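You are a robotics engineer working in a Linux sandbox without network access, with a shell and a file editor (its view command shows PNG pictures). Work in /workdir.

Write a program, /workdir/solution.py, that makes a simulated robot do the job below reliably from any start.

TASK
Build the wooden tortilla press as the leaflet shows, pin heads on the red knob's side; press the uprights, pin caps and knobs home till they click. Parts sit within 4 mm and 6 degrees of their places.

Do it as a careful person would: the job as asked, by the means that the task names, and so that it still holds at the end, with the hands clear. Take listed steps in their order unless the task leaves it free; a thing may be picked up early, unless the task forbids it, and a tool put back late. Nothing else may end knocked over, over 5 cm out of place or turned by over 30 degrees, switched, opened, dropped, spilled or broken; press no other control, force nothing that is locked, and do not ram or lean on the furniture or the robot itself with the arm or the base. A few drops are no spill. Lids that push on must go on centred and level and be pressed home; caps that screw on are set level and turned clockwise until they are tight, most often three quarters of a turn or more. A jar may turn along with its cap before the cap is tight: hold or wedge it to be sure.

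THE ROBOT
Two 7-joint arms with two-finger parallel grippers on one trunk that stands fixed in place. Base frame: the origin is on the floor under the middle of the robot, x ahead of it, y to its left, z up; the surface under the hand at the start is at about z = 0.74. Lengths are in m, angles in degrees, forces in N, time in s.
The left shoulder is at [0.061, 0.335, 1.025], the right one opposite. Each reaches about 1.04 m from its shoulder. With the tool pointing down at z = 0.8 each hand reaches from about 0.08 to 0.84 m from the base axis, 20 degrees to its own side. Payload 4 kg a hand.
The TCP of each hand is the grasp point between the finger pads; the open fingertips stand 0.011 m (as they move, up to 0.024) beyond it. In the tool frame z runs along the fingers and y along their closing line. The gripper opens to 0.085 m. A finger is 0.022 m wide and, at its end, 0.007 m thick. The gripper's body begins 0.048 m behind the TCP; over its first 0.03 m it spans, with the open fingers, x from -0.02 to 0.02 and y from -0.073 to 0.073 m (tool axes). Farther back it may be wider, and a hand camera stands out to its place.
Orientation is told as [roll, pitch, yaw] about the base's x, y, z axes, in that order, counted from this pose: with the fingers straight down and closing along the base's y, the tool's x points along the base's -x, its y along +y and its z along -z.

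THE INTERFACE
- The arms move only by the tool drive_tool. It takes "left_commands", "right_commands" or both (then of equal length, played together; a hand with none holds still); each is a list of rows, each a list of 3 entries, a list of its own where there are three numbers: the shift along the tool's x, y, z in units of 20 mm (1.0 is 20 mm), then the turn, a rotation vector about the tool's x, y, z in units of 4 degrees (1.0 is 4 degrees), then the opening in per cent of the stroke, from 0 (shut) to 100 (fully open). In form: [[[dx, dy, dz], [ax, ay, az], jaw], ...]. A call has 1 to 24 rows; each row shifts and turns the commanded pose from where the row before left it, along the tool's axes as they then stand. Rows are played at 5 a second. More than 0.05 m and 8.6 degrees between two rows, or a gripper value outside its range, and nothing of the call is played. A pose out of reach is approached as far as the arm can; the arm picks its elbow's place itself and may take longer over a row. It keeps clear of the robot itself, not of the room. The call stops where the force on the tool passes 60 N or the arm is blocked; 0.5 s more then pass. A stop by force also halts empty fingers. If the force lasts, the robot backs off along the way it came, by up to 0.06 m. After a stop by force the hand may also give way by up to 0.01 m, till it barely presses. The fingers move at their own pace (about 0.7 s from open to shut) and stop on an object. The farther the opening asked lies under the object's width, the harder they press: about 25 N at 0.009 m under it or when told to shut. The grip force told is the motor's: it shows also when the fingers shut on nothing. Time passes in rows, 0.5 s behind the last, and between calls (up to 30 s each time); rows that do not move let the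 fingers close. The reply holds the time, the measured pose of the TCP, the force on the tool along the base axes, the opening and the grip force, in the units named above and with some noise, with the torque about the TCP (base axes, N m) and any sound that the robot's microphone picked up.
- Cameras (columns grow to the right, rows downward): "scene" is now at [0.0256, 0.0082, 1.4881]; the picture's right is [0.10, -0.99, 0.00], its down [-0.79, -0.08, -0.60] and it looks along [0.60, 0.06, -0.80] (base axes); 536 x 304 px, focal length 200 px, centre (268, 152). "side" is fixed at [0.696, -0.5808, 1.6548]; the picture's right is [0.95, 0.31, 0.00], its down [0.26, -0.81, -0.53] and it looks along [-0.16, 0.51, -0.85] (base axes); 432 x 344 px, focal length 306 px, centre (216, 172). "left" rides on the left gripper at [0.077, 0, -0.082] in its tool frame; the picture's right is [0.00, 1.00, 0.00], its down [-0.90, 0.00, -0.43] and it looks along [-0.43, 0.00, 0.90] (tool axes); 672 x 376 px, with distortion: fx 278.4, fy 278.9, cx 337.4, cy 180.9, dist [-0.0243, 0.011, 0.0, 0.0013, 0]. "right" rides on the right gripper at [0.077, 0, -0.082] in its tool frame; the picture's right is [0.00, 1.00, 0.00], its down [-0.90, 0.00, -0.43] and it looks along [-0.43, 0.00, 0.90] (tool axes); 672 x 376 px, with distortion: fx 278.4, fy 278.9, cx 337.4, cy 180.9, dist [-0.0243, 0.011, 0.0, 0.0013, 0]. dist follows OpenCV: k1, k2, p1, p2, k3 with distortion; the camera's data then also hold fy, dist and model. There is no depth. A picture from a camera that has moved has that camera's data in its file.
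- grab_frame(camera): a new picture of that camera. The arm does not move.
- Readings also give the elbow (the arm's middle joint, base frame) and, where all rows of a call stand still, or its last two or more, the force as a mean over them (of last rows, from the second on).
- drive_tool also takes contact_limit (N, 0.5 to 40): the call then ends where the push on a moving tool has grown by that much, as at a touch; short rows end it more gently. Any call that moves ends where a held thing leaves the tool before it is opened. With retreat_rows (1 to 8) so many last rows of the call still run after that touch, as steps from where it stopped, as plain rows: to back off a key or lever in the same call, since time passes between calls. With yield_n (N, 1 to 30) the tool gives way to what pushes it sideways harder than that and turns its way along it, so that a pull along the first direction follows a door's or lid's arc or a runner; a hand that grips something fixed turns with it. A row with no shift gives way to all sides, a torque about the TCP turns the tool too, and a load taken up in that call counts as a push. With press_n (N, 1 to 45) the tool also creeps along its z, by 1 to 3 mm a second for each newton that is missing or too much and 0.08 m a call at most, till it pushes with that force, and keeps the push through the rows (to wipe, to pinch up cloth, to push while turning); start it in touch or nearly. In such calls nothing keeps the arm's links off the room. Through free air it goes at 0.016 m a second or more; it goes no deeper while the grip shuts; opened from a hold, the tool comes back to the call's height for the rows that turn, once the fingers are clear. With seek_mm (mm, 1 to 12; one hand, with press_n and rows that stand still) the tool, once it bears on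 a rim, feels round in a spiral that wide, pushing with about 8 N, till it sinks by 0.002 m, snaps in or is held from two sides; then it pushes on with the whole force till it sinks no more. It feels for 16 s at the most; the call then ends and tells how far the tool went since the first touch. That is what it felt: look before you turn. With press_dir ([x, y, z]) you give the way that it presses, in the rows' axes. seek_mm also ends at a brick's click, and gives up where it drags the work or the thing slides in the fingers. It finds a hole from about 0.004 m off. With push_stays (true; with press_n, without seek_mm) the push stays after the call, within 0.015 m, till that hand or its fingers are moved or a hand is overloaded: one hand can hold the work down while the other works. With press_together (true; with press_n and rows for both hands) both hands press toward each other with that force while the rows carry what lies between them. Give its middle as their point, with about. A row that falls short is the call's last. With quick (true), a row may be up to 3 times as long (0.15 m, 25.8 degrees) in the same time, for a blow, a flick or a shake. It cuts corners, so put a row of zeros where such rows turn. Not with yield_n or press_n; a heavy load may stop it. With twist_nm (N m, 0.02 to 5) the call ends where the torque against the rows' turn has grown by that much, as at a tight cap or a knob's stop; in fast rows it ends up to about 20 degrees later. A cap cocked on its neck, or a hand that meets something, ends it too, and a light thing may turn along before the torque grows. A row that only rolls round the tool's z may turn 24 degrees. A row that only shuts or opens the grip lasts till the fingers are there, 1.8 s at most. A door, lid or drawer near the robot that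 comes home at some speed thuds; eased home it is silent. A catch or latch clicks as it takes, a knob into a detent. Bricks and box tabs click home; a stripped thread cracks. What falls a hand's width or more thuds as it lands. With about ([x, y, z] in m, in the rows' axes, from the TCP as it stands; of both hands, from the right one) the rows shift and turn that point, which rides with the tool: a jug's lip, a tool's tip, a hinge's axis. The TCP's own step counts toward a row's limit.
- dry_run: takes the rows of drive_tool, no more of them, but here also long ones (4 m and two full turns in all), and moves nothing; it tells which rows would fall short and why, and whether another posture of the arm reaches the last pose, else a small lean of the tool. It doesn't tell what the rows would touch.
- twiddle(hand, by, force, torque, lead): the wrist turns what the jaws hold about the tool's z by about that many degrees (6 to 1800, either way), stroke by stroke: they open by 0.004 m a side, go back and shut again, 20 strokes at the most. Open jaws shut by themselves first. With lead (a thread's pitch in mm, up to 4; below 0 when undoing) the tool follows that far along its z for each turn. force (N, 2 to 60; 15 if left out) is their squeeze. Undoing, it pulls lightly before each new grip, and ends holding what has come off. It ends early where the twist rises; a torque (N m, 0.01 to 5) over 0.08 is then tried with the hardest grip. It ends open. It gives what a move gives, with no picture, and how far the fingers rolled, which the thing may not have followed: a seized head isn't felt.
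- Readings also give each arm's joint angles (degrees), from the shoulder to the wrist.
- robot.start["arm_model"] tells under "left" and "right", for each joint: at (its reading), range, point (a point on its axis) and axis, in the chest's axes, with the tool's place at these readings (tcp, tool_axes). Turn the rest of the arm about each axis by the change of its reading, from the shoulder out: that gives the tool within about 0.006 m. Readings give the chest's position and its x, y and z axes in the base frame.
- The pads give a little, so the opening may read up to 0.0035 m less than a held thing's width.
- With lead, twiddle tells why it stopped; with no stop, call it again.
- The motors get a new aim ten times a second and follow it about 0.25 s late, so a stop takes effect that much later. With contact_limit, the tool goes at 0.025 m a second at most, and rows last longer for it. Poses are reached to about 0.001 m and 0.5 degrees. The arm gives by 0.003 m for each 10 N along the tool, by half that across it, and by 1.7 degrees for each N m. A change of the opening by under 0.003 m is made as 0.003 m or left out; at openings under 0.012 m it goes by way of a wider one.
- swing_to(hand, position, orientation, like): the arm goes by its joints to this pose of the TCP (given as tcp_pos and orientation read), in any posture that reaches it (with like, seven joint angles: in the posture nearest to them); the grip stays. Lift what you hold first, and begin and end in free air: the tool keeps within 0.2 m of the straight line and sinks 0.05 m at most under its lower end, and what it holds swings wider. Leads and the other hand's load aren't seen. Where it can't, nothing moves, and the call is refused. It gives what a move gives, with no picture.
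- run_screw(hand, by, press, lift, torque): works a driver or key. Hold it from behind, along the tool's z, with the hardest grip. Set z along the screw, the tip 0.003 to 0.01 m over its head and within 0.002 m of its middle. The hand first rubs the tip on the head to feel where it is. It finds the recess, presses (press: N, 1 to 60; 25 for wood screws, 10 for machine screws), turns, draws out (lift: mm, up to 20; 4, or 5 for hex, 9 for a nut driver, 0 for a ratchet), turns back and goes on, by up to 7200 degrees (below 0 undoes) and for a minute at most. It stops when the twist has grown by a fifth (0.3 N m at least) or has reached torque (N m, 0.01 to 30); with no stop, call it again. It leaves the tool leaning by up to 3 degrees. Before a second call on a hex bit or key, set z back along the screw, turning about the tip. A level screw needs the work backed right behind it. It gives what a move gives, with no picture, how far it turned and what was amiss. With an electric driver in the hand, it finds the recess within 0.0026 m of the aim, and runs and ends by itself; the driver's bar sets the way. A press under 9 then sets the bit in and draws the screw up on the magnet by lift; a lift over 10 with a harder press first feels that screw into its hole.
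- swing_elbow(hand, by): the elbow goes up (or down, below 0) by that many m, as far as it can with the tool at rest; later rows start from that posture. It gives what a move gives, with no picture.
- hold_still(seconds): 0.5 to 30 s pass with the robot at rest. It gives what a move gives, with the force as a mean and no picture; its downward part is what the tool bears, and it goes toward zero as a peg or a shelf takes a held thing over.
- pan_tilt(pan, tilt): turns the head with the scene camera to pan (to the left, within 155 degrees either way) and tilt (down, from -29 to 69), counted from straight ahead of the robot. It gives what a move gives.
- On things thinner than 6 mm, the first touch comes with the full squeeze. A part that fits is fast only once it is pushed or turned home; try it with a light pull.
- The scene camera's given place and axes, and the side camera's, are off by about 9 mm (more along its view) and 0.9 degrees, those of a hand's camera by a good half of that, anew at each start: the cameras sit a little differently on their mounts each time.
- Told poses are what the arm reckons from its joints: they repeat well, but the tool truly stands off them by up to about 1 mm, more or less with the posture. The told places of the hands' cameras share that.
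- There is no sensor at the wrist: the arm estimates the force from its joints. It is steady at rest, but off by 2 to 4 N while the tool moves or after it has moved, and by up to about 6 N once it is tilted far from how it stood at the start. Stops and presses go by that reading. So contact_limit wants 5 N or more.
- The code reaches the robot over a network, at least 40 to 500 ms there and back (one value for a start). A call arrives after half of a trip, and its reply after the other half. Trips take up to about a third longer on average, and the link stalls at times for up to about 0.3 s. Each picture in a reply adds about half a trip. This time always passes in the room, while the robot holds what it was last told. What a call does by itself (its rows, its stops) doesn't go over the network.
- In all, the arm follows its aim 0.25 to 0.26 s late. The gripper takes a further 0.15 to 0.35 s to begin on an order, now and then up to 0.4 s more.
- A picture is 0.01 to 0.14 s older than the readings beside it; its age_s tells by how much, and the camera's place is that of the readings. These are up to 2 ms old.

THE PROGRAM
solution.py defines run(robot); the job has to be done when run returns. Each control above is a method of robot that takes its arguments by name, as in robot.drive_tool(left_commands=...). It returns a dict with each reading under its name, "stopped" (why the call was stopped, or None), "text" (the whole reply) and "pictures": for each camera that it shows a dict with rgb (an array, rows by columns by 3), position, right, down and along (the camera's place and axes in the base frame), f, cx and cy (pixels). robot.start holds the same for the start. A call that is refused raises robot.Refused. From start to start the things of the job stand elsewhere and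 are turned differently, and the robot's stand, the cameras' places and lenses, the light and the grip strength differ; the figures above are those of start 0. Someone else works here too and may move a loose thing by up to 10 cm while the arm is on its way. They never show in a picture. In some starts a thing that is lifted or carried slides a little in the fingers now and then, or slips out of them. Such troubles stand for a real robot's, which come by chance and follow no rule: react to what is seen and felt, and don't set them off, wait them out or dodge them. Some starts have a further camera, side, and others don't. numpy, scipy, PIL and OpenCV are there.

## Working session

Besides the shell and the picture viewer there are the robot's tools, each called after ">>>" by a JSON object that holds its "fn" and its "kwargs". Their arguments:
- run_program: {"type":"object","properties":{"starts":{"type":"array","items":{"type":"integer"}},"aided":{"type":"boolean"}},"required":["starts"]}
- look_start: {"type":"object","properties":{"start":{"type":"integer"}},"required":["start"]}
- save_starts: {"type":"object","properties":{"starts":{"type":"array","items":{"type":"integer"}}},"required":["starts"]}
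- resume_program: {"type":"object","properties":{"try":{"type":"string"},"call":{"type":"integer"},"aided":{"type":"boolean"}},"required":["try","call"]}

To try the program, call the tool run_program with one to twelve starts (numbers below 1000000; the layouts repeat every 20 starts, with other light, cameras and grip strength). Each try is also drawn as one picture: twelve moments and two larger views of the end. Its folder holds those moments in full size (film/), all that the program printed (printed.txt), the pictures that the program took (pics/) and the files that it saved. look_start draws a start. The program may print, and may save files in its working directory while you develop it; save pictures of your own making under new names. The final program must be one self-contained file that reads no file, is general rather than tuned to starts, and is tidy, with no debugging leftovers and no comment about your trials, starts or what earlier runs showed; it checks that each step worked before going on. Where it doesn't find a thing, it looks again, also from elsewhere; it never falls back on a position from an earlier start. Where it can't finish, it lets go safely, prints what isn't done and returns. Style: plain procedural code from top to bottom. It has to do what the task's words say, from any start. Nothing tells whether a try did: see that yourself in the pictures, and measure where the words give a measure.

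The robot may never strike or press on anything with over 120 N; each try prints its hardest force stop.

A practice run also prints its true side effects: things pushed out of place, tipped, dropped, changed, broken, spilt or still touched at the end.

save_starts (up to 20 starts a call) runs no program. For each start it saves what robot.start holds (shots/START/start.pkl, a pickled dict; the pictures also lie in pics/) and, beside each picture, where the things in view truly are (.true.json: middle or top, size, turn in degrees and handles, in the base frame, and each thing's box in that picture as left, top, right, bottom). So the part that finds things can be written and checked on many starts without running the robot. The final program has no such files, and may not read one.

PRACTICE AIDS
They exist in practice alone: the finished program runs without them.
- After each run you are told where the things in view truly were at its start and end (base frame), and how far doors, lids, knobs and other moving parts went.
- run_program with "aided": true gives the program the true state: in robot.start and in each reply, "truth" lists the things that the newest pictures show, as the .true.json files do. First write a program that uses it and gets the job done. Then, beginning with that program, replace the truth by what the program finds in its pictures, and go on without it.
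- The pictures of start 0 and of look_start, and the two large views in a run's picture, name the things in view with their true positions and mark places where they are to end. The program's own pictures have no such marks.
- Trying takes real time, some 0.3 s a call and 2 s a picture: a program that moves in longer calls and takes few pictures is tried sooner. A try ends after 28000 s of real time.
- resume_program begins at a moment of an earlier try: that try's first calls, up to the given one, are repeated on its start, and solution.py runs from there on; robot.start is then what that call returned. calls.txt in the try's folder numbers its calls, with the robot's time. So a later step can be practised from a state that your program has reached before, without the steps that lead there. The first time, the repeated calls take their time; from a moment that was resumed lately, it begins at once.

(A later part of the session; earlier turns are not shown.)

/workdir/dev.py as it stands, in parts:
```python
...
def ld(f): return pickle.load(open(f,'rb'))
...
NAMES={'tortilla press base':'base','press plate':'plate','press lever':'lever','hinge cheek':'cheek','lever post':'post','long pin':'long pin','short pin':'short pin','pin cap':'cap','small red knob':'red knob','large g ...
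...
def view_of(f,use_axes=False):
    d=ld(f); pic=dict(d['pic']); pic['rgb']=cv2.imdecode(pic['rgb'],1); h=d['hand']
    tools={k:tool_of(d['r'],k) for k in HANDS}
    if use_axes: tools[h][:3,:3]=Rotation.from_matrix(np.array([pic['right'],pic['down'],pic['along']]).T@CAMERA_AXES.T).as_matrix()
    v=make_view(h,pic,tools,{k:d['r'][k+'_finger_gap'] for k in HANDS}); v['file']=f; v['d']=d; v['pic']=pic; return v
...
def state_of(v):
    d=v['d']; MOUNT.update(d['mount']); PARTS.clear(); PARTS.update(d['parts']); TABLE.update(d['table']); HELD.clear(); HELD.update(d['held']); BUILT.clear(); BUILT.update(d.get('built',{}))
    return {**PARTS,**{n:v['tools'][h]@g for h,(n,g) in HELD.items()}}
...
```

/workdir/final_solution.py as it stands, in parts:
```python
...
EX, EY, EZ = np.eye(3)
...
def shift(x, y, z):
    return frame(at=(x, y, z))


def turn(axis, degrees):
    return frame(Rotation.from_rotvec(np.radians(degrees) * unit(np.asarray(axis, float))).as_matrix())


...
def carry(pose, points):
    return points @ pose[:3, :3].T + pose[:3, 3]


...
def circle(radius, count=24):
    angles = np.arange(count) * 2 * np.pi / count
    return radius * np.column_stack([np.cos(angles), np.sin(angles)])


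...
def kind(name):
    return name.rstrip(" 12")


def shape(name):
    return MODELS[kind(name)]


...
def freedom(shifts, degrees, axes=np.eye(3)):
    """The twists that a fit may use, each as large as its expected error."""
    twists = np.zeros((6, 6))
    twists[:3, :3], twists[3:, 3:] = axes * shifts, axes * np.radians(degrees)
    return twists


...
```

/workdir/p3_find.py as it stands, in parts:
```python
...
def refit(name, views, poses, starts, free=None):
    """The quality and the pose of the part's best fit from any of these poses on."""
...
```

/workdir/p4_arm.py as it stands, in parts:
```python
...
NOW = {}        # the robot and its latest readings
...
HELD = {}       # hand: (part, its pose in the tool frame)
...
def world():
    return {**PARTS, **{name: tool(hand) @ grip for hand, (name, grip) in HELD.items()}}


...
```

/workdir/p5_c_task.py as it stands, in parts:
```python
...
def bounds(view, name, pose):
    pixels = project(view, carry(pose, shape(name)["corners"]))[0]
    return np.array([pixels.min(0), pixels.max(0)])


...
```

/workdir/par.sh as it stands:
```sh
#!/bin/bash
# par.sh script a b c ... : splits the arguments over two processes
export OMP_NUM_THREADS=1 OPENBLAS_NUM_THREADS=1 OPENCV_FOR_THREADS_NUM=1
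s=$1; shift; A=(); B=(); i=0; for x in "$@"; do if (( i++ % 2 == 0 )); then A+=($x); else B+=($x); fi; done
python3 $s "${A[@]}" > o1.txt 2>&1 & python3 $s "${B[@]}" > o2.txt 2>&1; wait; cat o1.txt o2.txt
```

View /workdir/runs/026_start34/film.png

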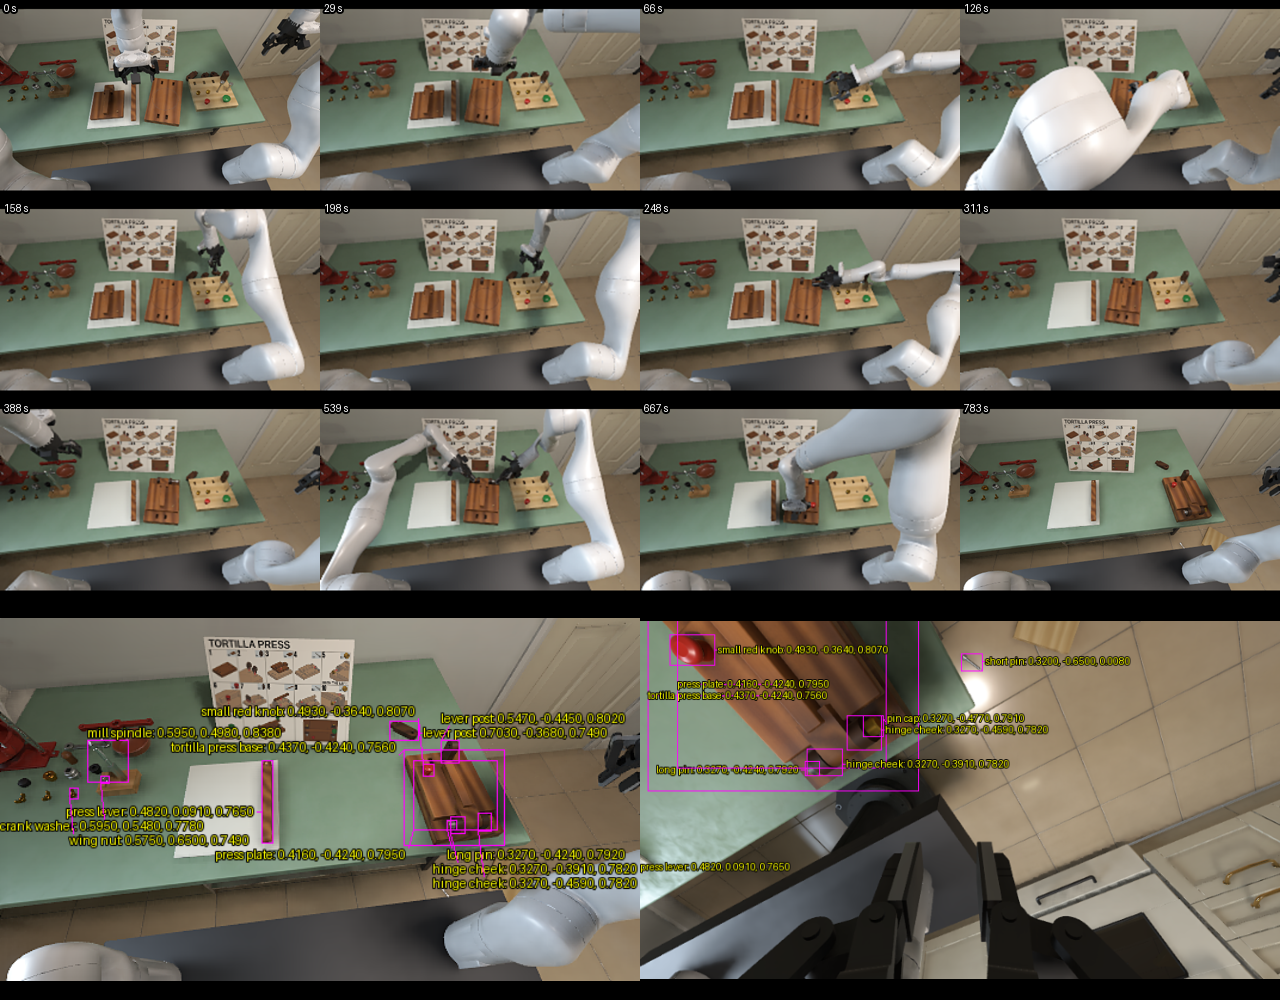

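```bash
cd /workdir; cat > t53.py <<'E'
from dev import *
out=[]
runs=sorted(glob.glob('runs/02[0356]_*'))
for k in map(int,sys.argv[1:]):
  if k>=len(runs): break
  run=runs[k]; ref=None; last=None
  for f in sorted(glob.glob(run+'/v*.pkl')):
    d=ld(f); h=d['hand']
    if h not in d['held']: 
        if not d['held']: ref=None
        continue
    v=view_of(f,True); W=state_of(v); NOW.update(d['r']); name,grip=HELD[h]; here=v['tools'][h]
    T=[t for t in d['r'].get('truth',[]) if NAMES.get(t['name'])==kind(name)]
    if not T: continue
    m=carry(here@grip,shape(name)['middle']); T=min(T,key=lambda t:np.linalg.norm(m-t['centre']))
    if np.linalg.norm(m-T['centre'])>0.03: continue
    q0,p0=refit(name,[v],world(),[here@grip],freedom((0.001,0.0006,0.001),(0.6,1.5,0.6),here[:3,:3]))
    starts=[here@shift(x,0,z)@turn(EY,a)@grip for x,z in [(0,0)]+list(circle(0.006,6)) for a in (-12,0,12)]
    q1,p1=refit(name,[v],world(),starts,freedom((0.003,0.0003,0.003),(1,6,1),here[:3,:3]))
    def err(p): return carry(p,shape(name)['middle'])-T['centre'], np.degrees(np.arccos(np.clip(p[2,2],-1,1)))-T['tilt']
    if ref is None: ref=q0
    out.append(dict(f=f,call=d['call'],name=name,ref=ref,q0=q0,q1=q1,e0=err(p0),e1=err(p1),px=np.abs(bounds(v,name,p1)-bounds(v,name,p0)).max(),p0=p0,p1=p1,T=T,here=here,grip=grip))
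pickle.dump(out,open('grips%s.pkl'%sys.argv[1],'wb')); print(len(runs),len(out))
E
time ./par.sh t53.py $(seq 0 40)
```

```text
22 474
22 579
real	6m37.642s
user	11m59.775s
sys	0m6.269s
```

```bash
cd /workdir; cat > t54.py <<'E'
from dev import *
G=ld('grips0.pkl')+ld('grips1.pkl'); G.sort(key=lambda g:g['f'])
def bad(g,k):
    e,t=g['e'+k]; t=abs(t) if abs(t)<150 else 0
    return np.linalg.norm(e)>0.0032 or t>2.6
print(len(G),'bad0',sum(bad(g,'0') for g in G),'bad1',sum(bad(g,'1') for g in G))
for g in G:
    if bad(g,'0') or (bad(g,'1') and g['q1']>g['q0']+0.06):
        print(g['f'][5:22],g['call'],'%-10s ref %.2f q0 %.2f q1 %.2f px %4.1f'%(g['name'],g['ref'],g['q0'],g['q1'],g['px']),'| e0 %4.1f %5.1f'%(np.linalg.norm(g['e0'][0])*1000,g['e0'][1]),'| e1 %4.1f %5.1f'%(np.linalg.norm(g['e1'][0])*1000,g['e1'][1]),'B0'*bool(bad(g,'0')),'B1'*bool(bad(g,'1')))
E
python3 t54.py
```

```text
1053 bad0 59 bad1 333
020_start1/v022_l 139 cheek 1    ref 0.75 q0 0.37 q1 0.82 px  4.0 | e0  1.1  -3.0 | e1  0.5   0.5 B0 
020_start1/v053_r 355 cap 1      ref 0.61 q0 0.61 q1 0.80 px  1.1 | e0  0.6   0.2 | e1  5.3   0.6  B1
020_start1/v055_r 370 cap 1      ref 0.61 q0 0.64 q1 0.73 px  2.0 | e0  0.7   0.3 | e1  5.6  -1.5  B1
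020_start1/v057_r 383 cap 1      ref 0.61 q0 0.57 q1 0.70 px  3.7 | e0  1.0   0.9 | e1  3.9 -12.6  B1
020_start1/v084_r 566 post 1     ref 0.77 q0 0.34 q1 0.88 px  4.4 | e0  4.7  -6.5 | e1  0.9   0.8 B0 
020_start1/v092_r 625 post 2     ref 0.73 q0 0.70 q1 0.80 px  3.2 | e0  2.1   2.9 | e1  0.9  -0.1 B0 
020_start1/v102_l 698 lever      ref 0.82 q0 0.68 q1 0.78 px 14.3 | e0  1.0   0.6 | e1  3.5   1.2  B1
020_start1/v123_r 853 green knob ref 0.66 q0 0.19 q1 0.41 px  5.1 | e0  1.6  -0.4 | e1  8.9   6.2  B1
020_start3/v057_l 379 red knob   ref 0.73 q0 0.53 q1 0.63 px  1.9 | e0  0.6  -5.6 | e1  0.4  -2.4 B0 
020_start3/v080_l 536 short pin  ref 0.63 q0 0.63 q1 0.76 px  0.9 | e0  0.5 -179.8 | e1  3.4 -178.6  B1
020_start3/v091_r 613 cap 1      ref 0.68 q0 0.46 q1 0.58 px  1.8 | e0  1.3  -0.3 | e1  4.7  -1.7  B1
020_start5/v015_r 85 cheek 2    ref 0.71 q0 0.71 q1 0.78 px  2.6 | e0  0.3   0.1 | e1  1.0  -2.7  B1
020_start5/v016_r 89 cheek 2    ref 0.71 q0 0.69 q1 0.76 px  3.0 | e0  0.8  -0.3 | e1  1.8  -2.9  B1
020_start5/v020_l 120 cheek 2    ref 0.66 q0 0.57 q1 0.64 px  1.8 | e0  0.9   0.4 | e1  2.0   3.0  B1
020_start5/v022_l 132 cheek 2    ref 0.66 q0 0.51 q1 0.59 px  8.9 | e0  0.8   0.2 | e1  4.5  13.0  B1
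020_start5/v043_r 269 long pin   ref 0.52 q0 0.52 q1 0.77 px  3.5 | e0  0.4 -179.7 | e1  4.5 -178.7  B1
020_start5/v044_r 273 long pin   ref 0.52 q0 0.61 q1 0.73 px  0.5 | e0  4.5   1.9 | e1  4.0   1.1 B0 B1
020_start5/v045_r 281 long pin   ref 0.52 q0 0.75 q1 0.78 px  0.3 | e0  5.3   1.7 | e1  5.1   1.0 B0 B1
020_start5/v046_r 287 long pin   ref 0.52 q0 0.49 q1 0.80 px  2.8 | e0  4.0  -0.5 | e1  1.6   1.3 B0 
020_start5/v061_r 405 red knob   ref 0.75 q0 0.40 q1 0.55 px  7.7 | e0  1.6  -3.8 | e1  3.5   9.7 B0 B1
020_start5/v070_r 471 post 2     ref 0.73 q0 0.73 q1 0.80 px  1.2 | e0  0.7  -1.0 | e1  2.0  -3.4  B1
020_start5/v085_l 576 short pin  ref 0.84 q0 0.49 q1 0.60 px 25.6 | e0  1.9  -0.1 | e1 10.9  -8.8  B1
020_start5/v090_l 614 cap 1      ref 0.64 q0 0.64 q1 0.81 px  1.3 | e0  0.9   0.8 | e1  5.0   0.2  B1
020_start5/v098_r 673 green knob ref 0.62 q0 0.51 q1 0.57 px  3.0 | e0  1.6   0.5 | e1  4.9   0.4  B1
020_start6/v028_r 177 cheek 1    ref 0.52 q0 0.63 q1 0.72 px  1.5 | e0  0.6  -1.4 | e1  0.9  -4.8  B1
020_start6/v044_l 287 long pin   ref 0.81 q0 0.64 q1 0.76 px  5.8 | e0  0.8  -7.9 | e1  7.3  -6.6 B0 B1
020_start6/v047_l 306 long pin   ref 0.90 q0 0.90 q1 0.90 px  5.0 | e0  0.8  -8.6 | e1  1.6  -8.9 B0 B1
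020_start6/v055_r 364 cap 1      ref 0.59 q0 0.59 q1 0.78 px  1.1 | e0  1.3   0.4 | e1  4.7   1.1  B1
020_start6/v099_l 658 short pin  ref 0.67 q0 0.65 q1 0.75 px  9.9 | e0  7.0  -0.9 | e1  3.1   0.6 B0 
020_start6/v102_l 679 short pin  ref 0.69 q0 0.69 q1 0.49 px 16.4 | e0  0.9  -9.4 | e1  4.6   2.4 B0 B1
020_start6/v103_l 683 short pin  ref 0.69 q0 0.76 q1 0.81 px  6.8 | e0  0.8  -4.6 | e1  2.4  -5.0 B0 B1
020_start6/v105_l 693 short pin  ref 0.69 q0 0.55 q1 0.61 px 12.0 | e0  0.6  -0.8 | e1  5.6  -2.3  B1
020_start6/v110_r 732 cap 2      ref 0.47 q0 0.47 q1 0.75 px  1.5 | e0  0.7  -0.8 | e1  5.3  -0.4  B1
020_start6/v112_r 748 cap 2      ref 0.47 q0 0.34 q1 0.53 px  3.9 | e0  1.6   1.6 | e1  8.0  13.4  B1
020_start6/v113_r 756 cap 2      ref 0.47 q0 0.60 q1 0.69 px  2.5 | e0  8.2  14.0 | e1  7.7   3.0 B0 B1
020_start6/v114_r 764 cap 2      ref 0.47 q0 0.67 q1 0.69 px  0.1 | e0  8.4  14.0 | e1  8.1  14.5 B0 B1
020_start6/v118_l 796 green knob ref 0.71 q0 0.45 q1 0.53 px  3.5 | e0  0.8  -4.5 | e1  3.4  -4.7 B0 B1
020_start6/v119_l 804 green knob ref 0.71 q0 0.42 q1 0.44 px 16.0 | e0  1.1  -4.4 | e1  5.0   8.8 B0 B1
020_start6/v120_l 810 green knob ref 0.71 q0 0.40 q1 0.49 px  5.9 | e0  1.5  -4.4 | e1  7.8   2.8 B0 B1
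023_start10/v019_ 111 cheek 1    ref 0.24 q0 0.24 q1 0.69 px  9.7 | e0  3.3  -4.1 | e1  2.2  -0.9 B0 
023_start11/v076_ 494 post 1     ref 0.69 q0 0.64 q1 0.72 px  4.1 | e0  2.1   0.2 | e1  3.9   2.2  B1
023_start11/v105_ 693 cap 2      ref 0.32 q0 0.51 q1 0.62 px  1.0 | e0  1.2   0.1 | e1  5.6   0.2  B1
023_start11/v111_ 739 green knob ref 0.83 q0 0.56 q1 0.72 px  0.8 | e0  1.3   0.4 | e1  3.1  12.7  B1
023_start11/v112_ 747 green knob ref 0.83 q0 0.50 q1 0.66 px  0.5 | e0  0.9   0.1 | e1  2.2  11.6  B1
023_start11/v113_ 751 green knob ref 0.83 q0 0.45 q1 0.56 px  0.4 | e0  1.0   0.1 | e1  2.3  10.7  B1
023_start12/v024_ 146 cheek 2    ref 0.62 q0 0.55 q1 0.72 px  2.1 | e0  0.6  -0.6 | e1  1.4  -2.9  B1
023_start8/v022_l 134 cheek 1    ref 0.68 q0 0.49 q1 0.58 px  4.6 | e0  0.5  -0.7 | e1  1.5  11.2  B1
023_start8/v034_l 216 cheek 2    ref 0.53 q0 0.45 q1 0.53 px 10.3 | e0  0.9  -1.0 | e1  3.4  11.6  B1
023_start8/v046_r 294 long pin   ref 0.71 q0 0.59 q1 0.68 px  1.1 | e0  1.0   0.1 | e1  3.7   0.6  B1
023_start8/v074_l 501 post 2     ref 0.75 q0 0.75 q1 0.82 px  0.8 | e0  1.2  -1.4 | e1  2.0  -3.3  B1
023_start8/v086_l 580 short pin  ref 0.56 q0 0.56 q1 0.68 px  1.1 | e0  0.5 -179.5 | e1  3.7 -179.4  B1
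023_start8/v094_r 639 cap 2      ref 0.63 q0 0.63 q1 0.81 px  1.5 | e0  0.8   0.8 | e1  5.2   0.3  B1
023_start9/v017_l 101 cheek 1    ref 0.56 q0 0.56 q1 0.62 px  8.8 | e0  1.0  -0.4 | e1  2.2  -5.9  B1
023_start9/v034_l 214 cheek 2    ref 0.70 q0 0.41 q1 0.87 px 10.3 | e0  2.4  -7.3 | e1  0.8  -0.1 B0 
023_start9/v048_r 305 long pin   ref 0.85 q0 0.51 q1 0.70 px  2.5 | e0  0.7   0.8 | e1  0.9   3.0  B1
023_start9/v099_r 620 post 2     ref 0.63 q0 0.63 q1 0.73 px  1.3 | e0  1.0  -0.9 | e1  0.8  -4.2  B1
023_start9/v114_r 709 post 2     ref 0.72 q0 0.69 q1 0.77 px  3.0 | e0  1.7  -1.5 | e1  1.0   5.2  B1
023_start9/v141_r 869 short pin  ref 0.76 q0 0.76 q1 0.74 px  0.1 | e0  0.4 -11.0 | e1  0.5 -10.3 B0 B1
023_start9/v142_r 873 short pin  ref 0.76 q0 0.65 q1 0.75 px  5.5 | e0  0.2  -1.1 | e1  4.8  -5.3  B1
023_start9/v144_r 887 short pin  ref 0.76 q0 0.54 q1 0.63 px  5.3 | e0  0.3  -0.1 | e1  4.2  -3.4  B1
023_start9/v151_l 942 cap 1      ref 0.80 q0 0.71 q1 0.78 px  1.1 | e0  1.5   3.4 | e1  2.5   2.2 B0 
025_start27/v029_ 174 cheek 2    ref 0.58 q0 0.58 q1 0.75 px  1.2 | e0  0.9  -0.4 | e1  1.2  -6.0  B1
025_start27/v032_ 198 cheek 2    ref 0.58 q0 0.46 q1 0.63 px  1.5 | e0  1.3   0.3 | e1  2.1   7.9  B1
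025_start27/v052_ 340 cap 1      ref 0.80 q0 0.51 q1 0.61 px  0.9 | e0  1.0   0.0 | e1  4.4   5.7  B1
025_start27/v074_ 494 post 2     ref 0.71 q0 0.71 q1 0.86 px  1.0 | e0  0.5  -1.2 | e1  1.2  -3.4  B1
025_start27/v089_ 579 short pin  ref 0.76 q0 0.51 q1 0.69 px 30.7 | e0  2.0  -0.0 | e1 17.2 -13.5  B1
025_start30/v022_ 135 cheek 1    ref 0.74 q0 0.75 q1 0.85 px  6.6 | e0  1.3   0.2 | e1  4.6   3.7  B1
025_start30/v029_ 178 cheek 2    ref 0.56 q0 0.56 q1 0.72 px  1.4 | e0  0.8  -0.7 | e1  2.0  -4.2  B1
025_start30/v031_ 190 cheek 2    ref 0.56 q0 0.60 q1 0.77 px  4.0 | e0  0.6  -0.6 | e1  2.4   8.1  B1
025_start30/v032_ 197 cheek 2    ref 0.56 q0 0.37 q1 0.59 px  4.2 | e0  1.1   0.7 | e1  1.7   9.9  B1
025_start30/v041_ 265 long pin   ref 0.52 q0 0.52 q1 0.73 px  1.9 | e0  2.4 -178.5 | e1  5.2 -178.0  B1
025_start30/v042_ 269 long pin   ref 0.52 q0 0.52 q1 0.68 px  1.2 | e0  2.1   0.7 | e1  4.3   0.4  B1
025_start30/v043_ 276 long pin   ref 0.52 q0 0.41 q1 0.66 px  2.5 | e0  2.2   0.7 | e1 14.9 -11.0  B1
025_start30/v053_ 352 cap 1      ref 0.80 q0 0.47 q1 0.63 px  2.1 | e0  1.7   0.0 | e1  1.3   6.1  B1
025_start30/v057_ 384 red knob   ref 0.60 q0 0.57 q1 0.71 px  1.1 | e0  0.9   0.0 | e1  0.3   2.7  B1
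025_start30/v062_ 419 post 1     ref 0.71 q0 0.71 q1 0.83 px  1.4 | e0  1.2   1.2 | e1  1.8   3.2  B1
025_start30/v096_ 628 short pin  ref 0.79 q0 0.74 q1 0.84 px  3.1 | e0  1.4   1.4 | e1  2.9   3.9  B1
025_start30/v097_ 636 short pin  ref 0.79 q0 0.31 q1 0.64 px  4.3 | e0  1.5   1.4 | e1  6.0   1.8  B1
025_start30/v106_ 705 cap 2      ref 0.59 q0 0.59 q1 0.67 px  2.0 | e0  0.8  -0.3 | e1  5.6   2.1  B1
025_start32/v041_ 257 long pin   ref 0.79 q0 0.74 q1 0.81 px  4.8 | e0  1.1  -0.2 | e1  7.2   5.1  B1
025_start32/v042_ 263 long pin   ref 0.79 q0 0.55 q1 0.62 px  7.3 | e0  1.2   0.3 | e1  4.2   0.3  B1
025_start32/v063_ 411 post 2     ref 0.78 q0 0.49 q1 0.64 px 15.9 | e0  1.0  -0.4 | e1  5.4   9.0  B1
025_start32/v070_ 458 post 1     ref 0.69 q0 0.69 q1 0.83 px  0.8 | e0  0.4  -1.4 | e1  1.0  -3.7  B1
025_start32/v096_ 615 short pin  ref 0.73 q0 0.38 q1 0.65 px  3.1 | e0  0.5   1.3 | e1  6.1   2.8  B1
025_start32/v109_ 709 green knob ref 0.85 q0 0.64 q1 0.81 px  0.6 | e0  1.5   0.1 | e1  3.4  12.9  B1
025_start33/v027_ 159 cheek 2    ref 0.54 q0 0.59 q1 0.77 px  3.1 | e0  1.9  -0.8 | e1  2.8   3.4  B1
025_start33/v028_ 170 cheek 2    ref 0.54 q0 0.30 q1 0.59 px  2.9 | e0  1.7  -0.7 | e1  3.3  11.4  B1
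025_start33/v039_ 244 long pin   ref 0.71 q0 0.71 q1 0.80 px  0.9 | e0  0.5 -180.0 | e1  4.1 -179.8  B1
025_start33/v040_ 248 long pin   ref 0.71 q0 0.52 q1 0.73 px  2.5 | e0  0.7  -0.1 | e1 13.6 -11.5  B1
025_start33/v041_ 256 long pin   ref 0.71 q0 0.59 q1 0.68 px  1.1 | e0  1.2  -0.5 | e1  5.3  -0.5  B1
025_start33/v082_ 494 cap 1      ref 0.40 q0 0.40 q1 0.73 px  1.7 | e0  0.9   0.7 | e1  5.2   3.2  B1
025_start33/v084_ 508 cap 1      ref 0.40 q0 0.59 q1 0.75 px  2.0 | e0  0.6  -0.4 | e1  5.1  -2.1  B1
025_start33/v090_ 552 red knob   ref 0.49 q0 0.17 q1 0.45 px  2.6 | e0  0.4   0.3 | e1  8.7   8.8  B1
025_start33/v091_ 560 red knob   ref 0.49 q0 0.43 q1 0.74 px  1.6 | e0  0.4   0.2 | e1  6.6   7.7  B1
025_start33/v092_ 577 red knob   ref 0.49 q0 0.21 q1 0.54 px  2.7 | e0  1.6  -6.4 | e1  5.3   2.4 B0 B1
025_start33/v163_ 1015 short pin  ref 0.85 q0 0.49 q1 0.70 px  5.5 | e0  1.0   1.5 | e1  5.8   1.3  B1
025_start33/v170_ 1072 cap 2      ref 0.78 q0 0.61 q1 0.75 px  0.7 | e0  1.2   0.1 | e1  3.3   5.8  B1
025_start33/v171_ 1079 cap 2      ref 0.78 q0 0.61 q1 0.75 px  0.7 | e0  1.4  -0.0 | e1  3.8   5.8  B1
025_start33/v172_ 1085 cap 2      ref 0.78 q0 0.63 q1 0.80 px  0.8 | e0  1.7   0.2 | e1  3.5   6.3  B1
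025_start34/v040_ 254 long pin   ref 0.75 q0 0.55 q1 0.67 px  6.9 | e0  2.3   0.2 | e1  4.6   1.1  B1
025_start34/v053_ 359 red knob   ref 0.82 q0 0.44 q1 0.52 px  9.7 | e0  1.4  -7.5 | e1  9.2   3.7 B0 B1
025_start34/v054_ 366 red knob   ref 0.82 q0 0.44 q1 0.55 px  0.3 | e0  1.4  -8.5 | e1  0.8  -8.5 B0 B1
025_start34/v055_ 408 red knob   ref 0.82 q0 0.38 q1 0.39 px  4.4 | e0  2.8 -19.3 | e1  8.9 -19.0 B0 B1
025_start34/v061_ 442 red knob   ref 0.82 q0 0.35 q1 0.40 px  1.2 | e0  3.6 -19.2 | e1  4.1 -16.8 B0 B1
025_start34/v062_ 447 red knob   ref 0.82 q0 0.43 q1 0.51 px 10.2 | e0  3.7 -18.9 | e1 12.8  -7.1 B0 B1
025_start34/v063_ 466 red knob   ref 0.82 q0 0.30 q1 0.46 px  1.8 | e0  2.9 -18.8 | e1  5.4  -8.9 B0 B1
025_start34/v081_ 566 red knob   ref 0.52 q0 0.52 q1 0.78 px  1.9 | e0  2.3  -1.8 | e1  4.1   2.6  B1
025_start34/v082_ 570 red knob   ref 0.52 q0 0.53 q1 0.72 px  2.0 | e0  2.4  -1.5 | e1  6.3  -1.6  B1
025_start34/v083_ 577 red knob   ref 0.52 q0 0.58 q1 0.71 px  0.8 | e0  2.3  -2.0 | e1  3.6   0.2  B1
025_start34/v112_ 778 short pin  ref 0.68 q0 0.51 q1 0.64 px  1.9 | e0  0.9  -0.8 | e1  3.2   6.0  B1
025_start35/v102_ 681 post 2     ref 0.73 q0 0.27 q1 0.76 px  6.3 | e0  3.6  -5.7 | e1  2.1  -1.4 B0 
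025_start35/v106_ 706 post 2     ref 0.73 q0 0.34 q1 0.70 px  4.4 | e0  2.6  -3.9 | e1  2.1  -3.3 B0 B1
025_start35/v107_ 712 post 2     ref 0.73 q0 0.71 q1 0.76 px  0.7 | e0  1.4  -3.1 | e1  1.5  -0.5 B0 
025_start35/v118_ 818 short pin  ref 0.75 q0 0.65 q1 0.74 px  6.9 | e0  2.3  -2.9 | e1  1.3  -5.9 B0 B1
025_start35/v119_ 826 short pin  ref 0.75 q0 0.62 q1 0.78 px 27.5 | e0  2.5  -2.3 | e1 10.5 -15.8  B1
025_start35/v130_ 898 short pin  ref 0.88 q0 0.85 q1 0.85 px  0.3 | e0  1.5  -9.8 | e1  2.3  -9.6 B0 B1
025_start35/v133_ 919 short pin  ref 0.88 q0 0.88 q1 0.88 px  0.7 | e0  0.9 -10.0 | e1  2.0  -9.7 B0 B1
025_start35/v141_ 973 cap 2      ref 0.49 q0 0.49 q1 0.75 px  1.5 | e0  0.3   0.4 | e1  4.4   1.2  B1
025_start35/v143_ 989 cap 2      ref 0.49 q0 0.43 q1 0.51 px  1.8 | e0  0.8   0.7 | e1  5.9   0.3  B1
025_start35/v149_ 1033 green knob ref 0.71 q0 0.63 q1 0.71 px  1.0 | e0  2.1  -0.5 | e1  3.2  -0.3  B1
026_start34/v026_ 157 cheek 1    ref 0.65 q0 0.36 q1 0.69 px  3.3 | e0  1.5  -3.9 | e1  0.9  -0.2 B0 
026_start34/v039_ 240 long pin   ref 0.70 q0 0.53 q1 0.63 px  4.8 | e0  1.6  -1.5 | e1  3.3  -1.0  B1
026_start34/v040_ 247 long pin   ref 0.70 q0 0.52 q1 0.61 px  9.3 | e0  0.9  -0.9 | e1  6.3  -1.0  B1
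026_start34/v055_ 342 cap 1      ref 0.54 q0 0.54 q1 0.78 px  1.5 | e0  0.7   0.1 | e1  4.8   2.2  B1
026_start34/v062_ 396 red knob   ref 0.65 q0 0.65 q1 0.80 px  2.2 | e0  0.9   0.1 | e1  3.3   2.9  B1
026_start34/v063_ 400 red knob   ref 0.65 q0 0.60 q1 0.75 px  2.3 | e0  1.1   0.3 | e1  3.1   3.8  B1
026_start34/v064_ 408 red knob   ref 0.65 q0 0.61 q1 0.80 px  1.3 | e0  0.7   0.3 | e1  2.0   2.9  B1
026_start34/v065_ 414 red knob   ref 0.65 q0 0.61 q1 0.81 px  1.0 | e0  0.8   0.4 | e1  1.1   3.4  B1
026_start34/v068_ 438 post 1     ref 0.67 q0 0.67 q1 0.80 px  9.1 | e0  0.9   0.1 | e1  4.6   0.7  B1
026_start34/v069_ 443 post 1     ref 0.67 q0 0.54 q1 0.67 px 18.1 | e0  6.2   0.2 | e1  1.4   1.2 B0 
026_start34/v070_ 449 post 1     ref 0.67 q0 0.56 q1 0.79 px 17.6 | e0  6.1   0.8 | e1  1.9   1.3 B0 
026_start34/v071_ 470 post 1     ref 0.67 q0 0.59 q1 0.83 px 14.6 | e0  5.4   0.2 | e1  1.5   1.6 B0 
026_start34/v081_ 523 post 1     ref 0.67 q0 0.50 q1 0.69 px 18.1 | e0 10.7  -3.6 | e1  4.7   5.6 B0 B1
026_start35/v045_ 296 cap 1      ref 0.71 q0 0.71 q1 0.80 px  0.8 | e0  2.4  -0.6 | e1  6.0  -0.5  B1
026_start35/v055_ 370 red knob   ref 0.78 q0 0.70 q1 0.77 px  0.7 | e0  1.4  -0.8 | e1  3.1  12.4  B1
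026_start35/v062_ 419 post 1     ref 0.69 q0 0.69 q1 0.77 px  1.2 | e0  2.1  -0.9 | e1  3.3  -3.2  B1
026_start35/v085_ 573 short pin  ref 0.81 q0 0.61 q1 0.80 px  6.8 | e0  3.2  -2.6 | e1  1.8  -6.4 B0 B1
026_start35/v086_ 581 short pin  ref 0.81 q0 0.65 q1 0.85 px  7.6 | e0  3.6  -2.6 | e1  1.0  -3.7 B0 B1
026_start35/v102_ 691 cap 2      ref 0.59 q0 0.59 q1 0.75 px  1.4 | e0  0.9   0.1 | e1  5.0   1.1  B1
026_start35/v104_ 707 cap 2      ref 0.59 q0 0.41 q1 0.49 px  2.0 | e0  1.5  -0.3 | e1  6.0  -0.8  B1
026_start35/v111_ 760 green knob ref 0.83 q0 0.79 q1 0.78 px  0.5 | e0  3.7   0.2 | e1  4.9  12.0 B0 B1
026_start36/v060_ 404 cap 1      ref 0.45 q0 0.45 q1 0.71 px  1.7 | e0  1.2  -0.7 | e1  4.7   1.5  B1
026_start36/v063_ 426 cap 1      ref 0.45 q0 0.47 q1 0.74 px  3.9 | e0  2.9  -2.1 | e1  4.1  -5.2  B1
026_start36/v064_ 432 cap 1      ref 0.45 q0 0.77 q1 0.75 px  0.2 | e0  3.9  -4.2 | e1  4.0  -4.2 B0 B1
026_start36/v067_ 461 red knob   ref 0.43 q0 0.43 q1 0.70 px  2.3 | e0  1.0  -0.7 | e1  4.2   8.9  B1
026_start36/v068_ 465 red knob   ref 0.43 q0 0.53 q1 0.78 px  1.6 | e0  1.2  -0.9 | e1  4.0   2.1  B1
026_start36/v069_ 472 red knob   ref 0.43 q0 0.53 q1 0.79 px  1.3 | e0  1.2  -0.7 | e1  4.4   7.5  B1
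026_start36/v070_ 498 red knob   ref 0.43 q0 0.51 q1 0.68 px  1.8 | e0  1.9  -0.7 | e1  5.9   9.3  B1
026_start36/v084_ 597 post 1     ref 0.71 q0 0.34 q1 0.63 px  5.8 | e0  1.5  -3.4 | e1  1.4   0.2 B0 
026_start36/v091_ 649 lever      ref 0.81 q0 0.71 q1 0.77 px 21.6 | e0  1.0  -0.5 | e1  4.3  -0.6  B1
026_start36/v123_ 846 cap 2      ref 0.56 q0 0.41 q1 0.49 px  1.3 | e0  1.0  -0.1 | e1  3.4  10.6  B1
026_start37/v018_ 110 cheek 1    ref 0.52 q0 0.62 q1 0.71 px  0.5 | e0  1.4  -2.2 | e1  1.2  -3.7  B1
026_start37/v024_ 154 cheek 1    ref 0.72 q0 0.66 q1 0.82 px  8.1 | e0  0.6  -0.5 | e1  5.0   3.7  B1
026_start37/v030_ 193 cheek 2    ref 0.68 q0 0.70 q1 0.82 px  7.7 | e0  0.7   0.7 | e1  4.3   4.7  B1
026_start37/v047_ 311 cap 2      ref 0.45 q0 0.45 q1 0.54 px  1.3 | e0  0.9   0.1 | e1  5.7  11.6  B1
026_start37/v051_ 341 cap 2      ref 0.45 q0 0.47 q1 0.61 px  6.9 | e0  1.7   1.3 | e1  4.6 -10.4  B1
026_start37/v063_ 468 post 1     ref 0.82 q0 0.43 q1 0.81 px 12.0 | e0  8.1 -13.6 | e1  2.1  -4.9 B0 B1
026_start37/v067_ 491 post 1     ref 0.82 q0 0.39 q1 0.89 px 12.0 | e0  8.3 -14.8 | e1  1.9  -3.3 B0 B1
026_start37/v069_ 539 post 1     ref 0.82 q0 0.21 q1 0.66 px 22.3 | e0 10.4 -20.7 | e1  6.2  -7.7 B0 B1
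026_start37/v073_ 566 post 1     ref 0.82 q0 0.31 q1 0.65 px 16.7 | e0 10.4 -22.4 | e1  4.1  -6.0 B0 B1
026_start37/v081_ 615 post 1     ref 0.64 q0 0.53 q1 0.66 px 18.0 | e0  0.8   0.5 | e1  5.3  10.1  B1
026_start37/v083_ 630 post 1     ref 0.64 q0 0.44 q1 0.68 px 12.8 | e0  1.2  -0.7 | e1  7.4  13.5  B1
026_start37/v092_ 694 post 2     ref 0.62 q0 0.62 q1 0.68 px  2.0 | e0  1.7  -0.8 | e1  1.9  -3.0  B1
026_start37/v112_ 825 cap 1      ref 0.40 q0 0.40 q1 0.49 px  1.2 | e0  0.7   0.3 | e1  0.6  11.5  B1
026_start37/v114_ 840 cap 1      ref 0.40 q0 0.28 q1 0.40 px  2.2 | e0  1.0   0.4 | e1  7.0  -0.1  B1
026_start37/v115_ 848 cap 1      ref 0.40 q0 0.33 q1 0.45 px  2.0 | e0  1.8   0.2 | e1  5.8  -0.9  B1
026_start37/v121_ 895 green knob ref 0.44 q0 0.55 q1 0.62 px  0.9 | e0  1.6   0.1 | e1  1.3   9.4  B1
026_start37/v122_ 900 green knob ref 0.44 q0 0.56 q1 0.63 px  0.9 | e0  2.3   0.6 | e1  0.8   7.8  B1
026_start38/v041_ 247 cheek 2    ref 0.70 q0 0.59 q1 0.61 px  0.7 | e0  1.3  -4.7 | e1  1.2  -3.5 B0 B1
026_start38/v042_ 255 cheek 2    ref 0.70 q0 0.64 q1 0.68 px  0.1 | e0  0.9  -4.0 | e1  0.9  -3.3 B0 B1
026_start38/v043_ 288 cheek 2    ref 0.70 q0 0.30 q1 0.60 px  5.3 | e0  1.5  -1.6 | e1  5.4   8.2  B1
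026_start38/v085_ 568 red knob   ref 0.58 q0 0.58 q1 0.77 px  1.7 | e0  0.6   0.2 | e1  3.9   8.0  B1
026_start38/v086_ 572 red knob   ref 0.58 q0 0.65 q1 0.79 px  0.7 | e0  0.6   0.3 | e1  3.0   8.6  B1
026_start38/v088_ 595 red knob   ref 0.58 q0 0.31 q1 0.56 px  5.0 | e0  1.7  -6.7 | e1 10.4   3.7 B0 B1
026_start38/v105_ 708 post 1     ref 0.69 q0 0.69 q1 0.80 px  0.8 | e0  0.7  -0.9 | e1  1.5  -3.3  B1
026_start38/v106_ 713 post 1     ref 0.69 q0 0.70 q1 0.79 px  1.3 | e0  0.9  -0.1 | e1  2.3   3.0  B1
026_start38/v125_ 841 cap 2      ref 0.63 q0 0.63 q1 0.75 px  1.0 | e0  0.3   0.2 | e1  3.2   0.3  B1
026_start38/v127_ 857 cap 2      ref 0.63 q0 0.75 q1 0.73 px  0.3 | e0  0.7   3.0 | e1  1.2   2.9 B0 B1
026_start38/v128_ 865 cap 2      ref 0.63 q0 0.61 q1 0.59 px  0.8 | e0  1.0   2.6 | e1  3.5   9.1 B0 B1
026_start38/v129_ 869 cap 2      ref 0.63 q0 0.49 q1 0.54 px  1.3 | e0  1.3   3.1 | e1  1.6   9.7 B0 B1
026_start39/v042_ 270 long pin   ref 0.69 q0 0.43 q1 0.68 px  2.8 | e0  2.1  -2.4 | e1  1.4  -3.5  B1
026_start39/v076_ 526 post 1     ref 0.75 q0 0.48 q1 0.75 px  5.9 | e0  3.0  -9.5 | e1  1.2  -0.8 B0 
026_start39/v080_ 551 post 1     ref 0.75 q0 0.43 q1 0.79 px  6.8 | e0  4.3 -10.0 | e1  1.3  -0.6 B0 
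026_start39/v103_ 698 post 2     ref 0.65 q0 0.65 q1 0.86 px  1.1 | e0  0.6  -0.9 | e1  1.1  -3.1  B1
026_start39/v104_ 703 post 2     ref 0.65 q0 0.34 q1 0.73 px 12.6 | e0  6.1  -3.7 | e1  1.0  -1.8 B0 
026_start39/v115_ 776 short pin  ref 0.70 q0 0.70 q1 0.78 px  1.8 | e0  1.0 -179.5 | e1  4.1 -178.0  B1
026_start39/v116_ 781 short pin  ref 0.70 q0 0.61 q1 0.72 px  1.8 | e0  0.9   0.3 | e1  4.2  -2.0  B1
026_start39/v126_ 858 cap 2      ref 0.73 q0 0.54 q1 0.66 px  0.7 | e0  1.0   0.8 | e1  3.1   8.0  B1
026_start39/v133_ 919 green knob ref 0.79 q0 0.73 q1 0.76 px  0.5 | e0  2.5  -3.1 | e1  2.8   0.3 B0 
```

```bash
cd /workdir; ls; wc -l p*.py dbg.py main*.py; cat build.sh; cat main.py
```

```text
bak
bak_p4.py
build.sh
cal4.pkl
cal7.pkl
col.py
colours.npy
dbg.py
dev.py
dims.py
drops.py
e.py
ed.py
extra11.pkl
extra12.pkl
extra13.pkl
extra14.pkl
extra15.pkl
extra16.pkl
fake.py
fake_out.txt
final.py
final_solution.py
found0.pkl
found1.pkl
found10.pkl
found11.pkl
found12.pkl
found13.pkl
found14.pkl
found15.pkl
found16.pkl
found17.pkl
found18.pkl
found19.pkl
found2.pkl
found3.pkl
found4.pkl
found5.pkl
found6.pkl
found7.pkl
found8.pkl
found9.pkl
grips0.pkl
grips1.pkl
label.py
labels.pkl
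lg.sh
lib0.py
main.py
main_data.py
main_drop.py
main_lever.py
main_sw.py
mcap.py
mres.py
o1.txt
o2.txt
old
p1_geom.py
p2_fit.py
p3_find.py
p4_arm.py
p5_a_plan.py
p5_b_see.py
p5_c_task.py
par.sh
pics
q.py
runs
shots
show.py
solution.py
st9.pkl
start0
stuck11.pkl
stuck12.pkl
stuck14.pkl
surveys.pkl
t1.py
t10.py
t11.py
t12.py
t13.py
t14.py
t15.py
t16.py
t17.py
t18.py
t19.py
t2.py
t20.py
t21.py
t22.py
t23.py
t24.py
t25.py
t26.py
t27.py
t28.py
t29.py
t3.py
t30.py
t31.py
t32.py
t33.py
t34.py
t35.py
t36.py
t37.py
t38.py
t39.py
t4.py
t40.py
t41.py
t42.py
t43.py
t44.py
t45.py
t46.py
t47.py
t48.py
t49.py
t5.py
t50.py
t50.txt
t51.py
t52.py
t53.py
t54.py
t6.py
t7.py
t8.py
t9.py
tab.py
tab.txt
tr.sh
   247 p1_geom.py
   159 p2_fit.py
   334 p3_find.py
   500 p4_arm.py
   271 p5_a_plan.py
   223 p5_b_see.py
   623 p5_c_task.py
    78 dbg.py
     1 main.py
    38 main_data.py
    26 main_drop.py
    16 main_lever.py
    19 main_sw.py
  2535 total
#!/bin/bash
# dev build: parts + dbg + given main [+ checkpoint file]
cat p1_geom.py p2_fit.py p3_find.py p4_arm.py p5_*.py dbg.py ${1:-main.py} > solution.py
if [ -n "$2" ]; then echo "_CK='$(base64 -w0 $2)'" >> solution.py; fi
python3 -c "import ast;ast.parse(open('solution.py').read())" && wc -l solution.py
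MOST_TROUBLES = 4
```

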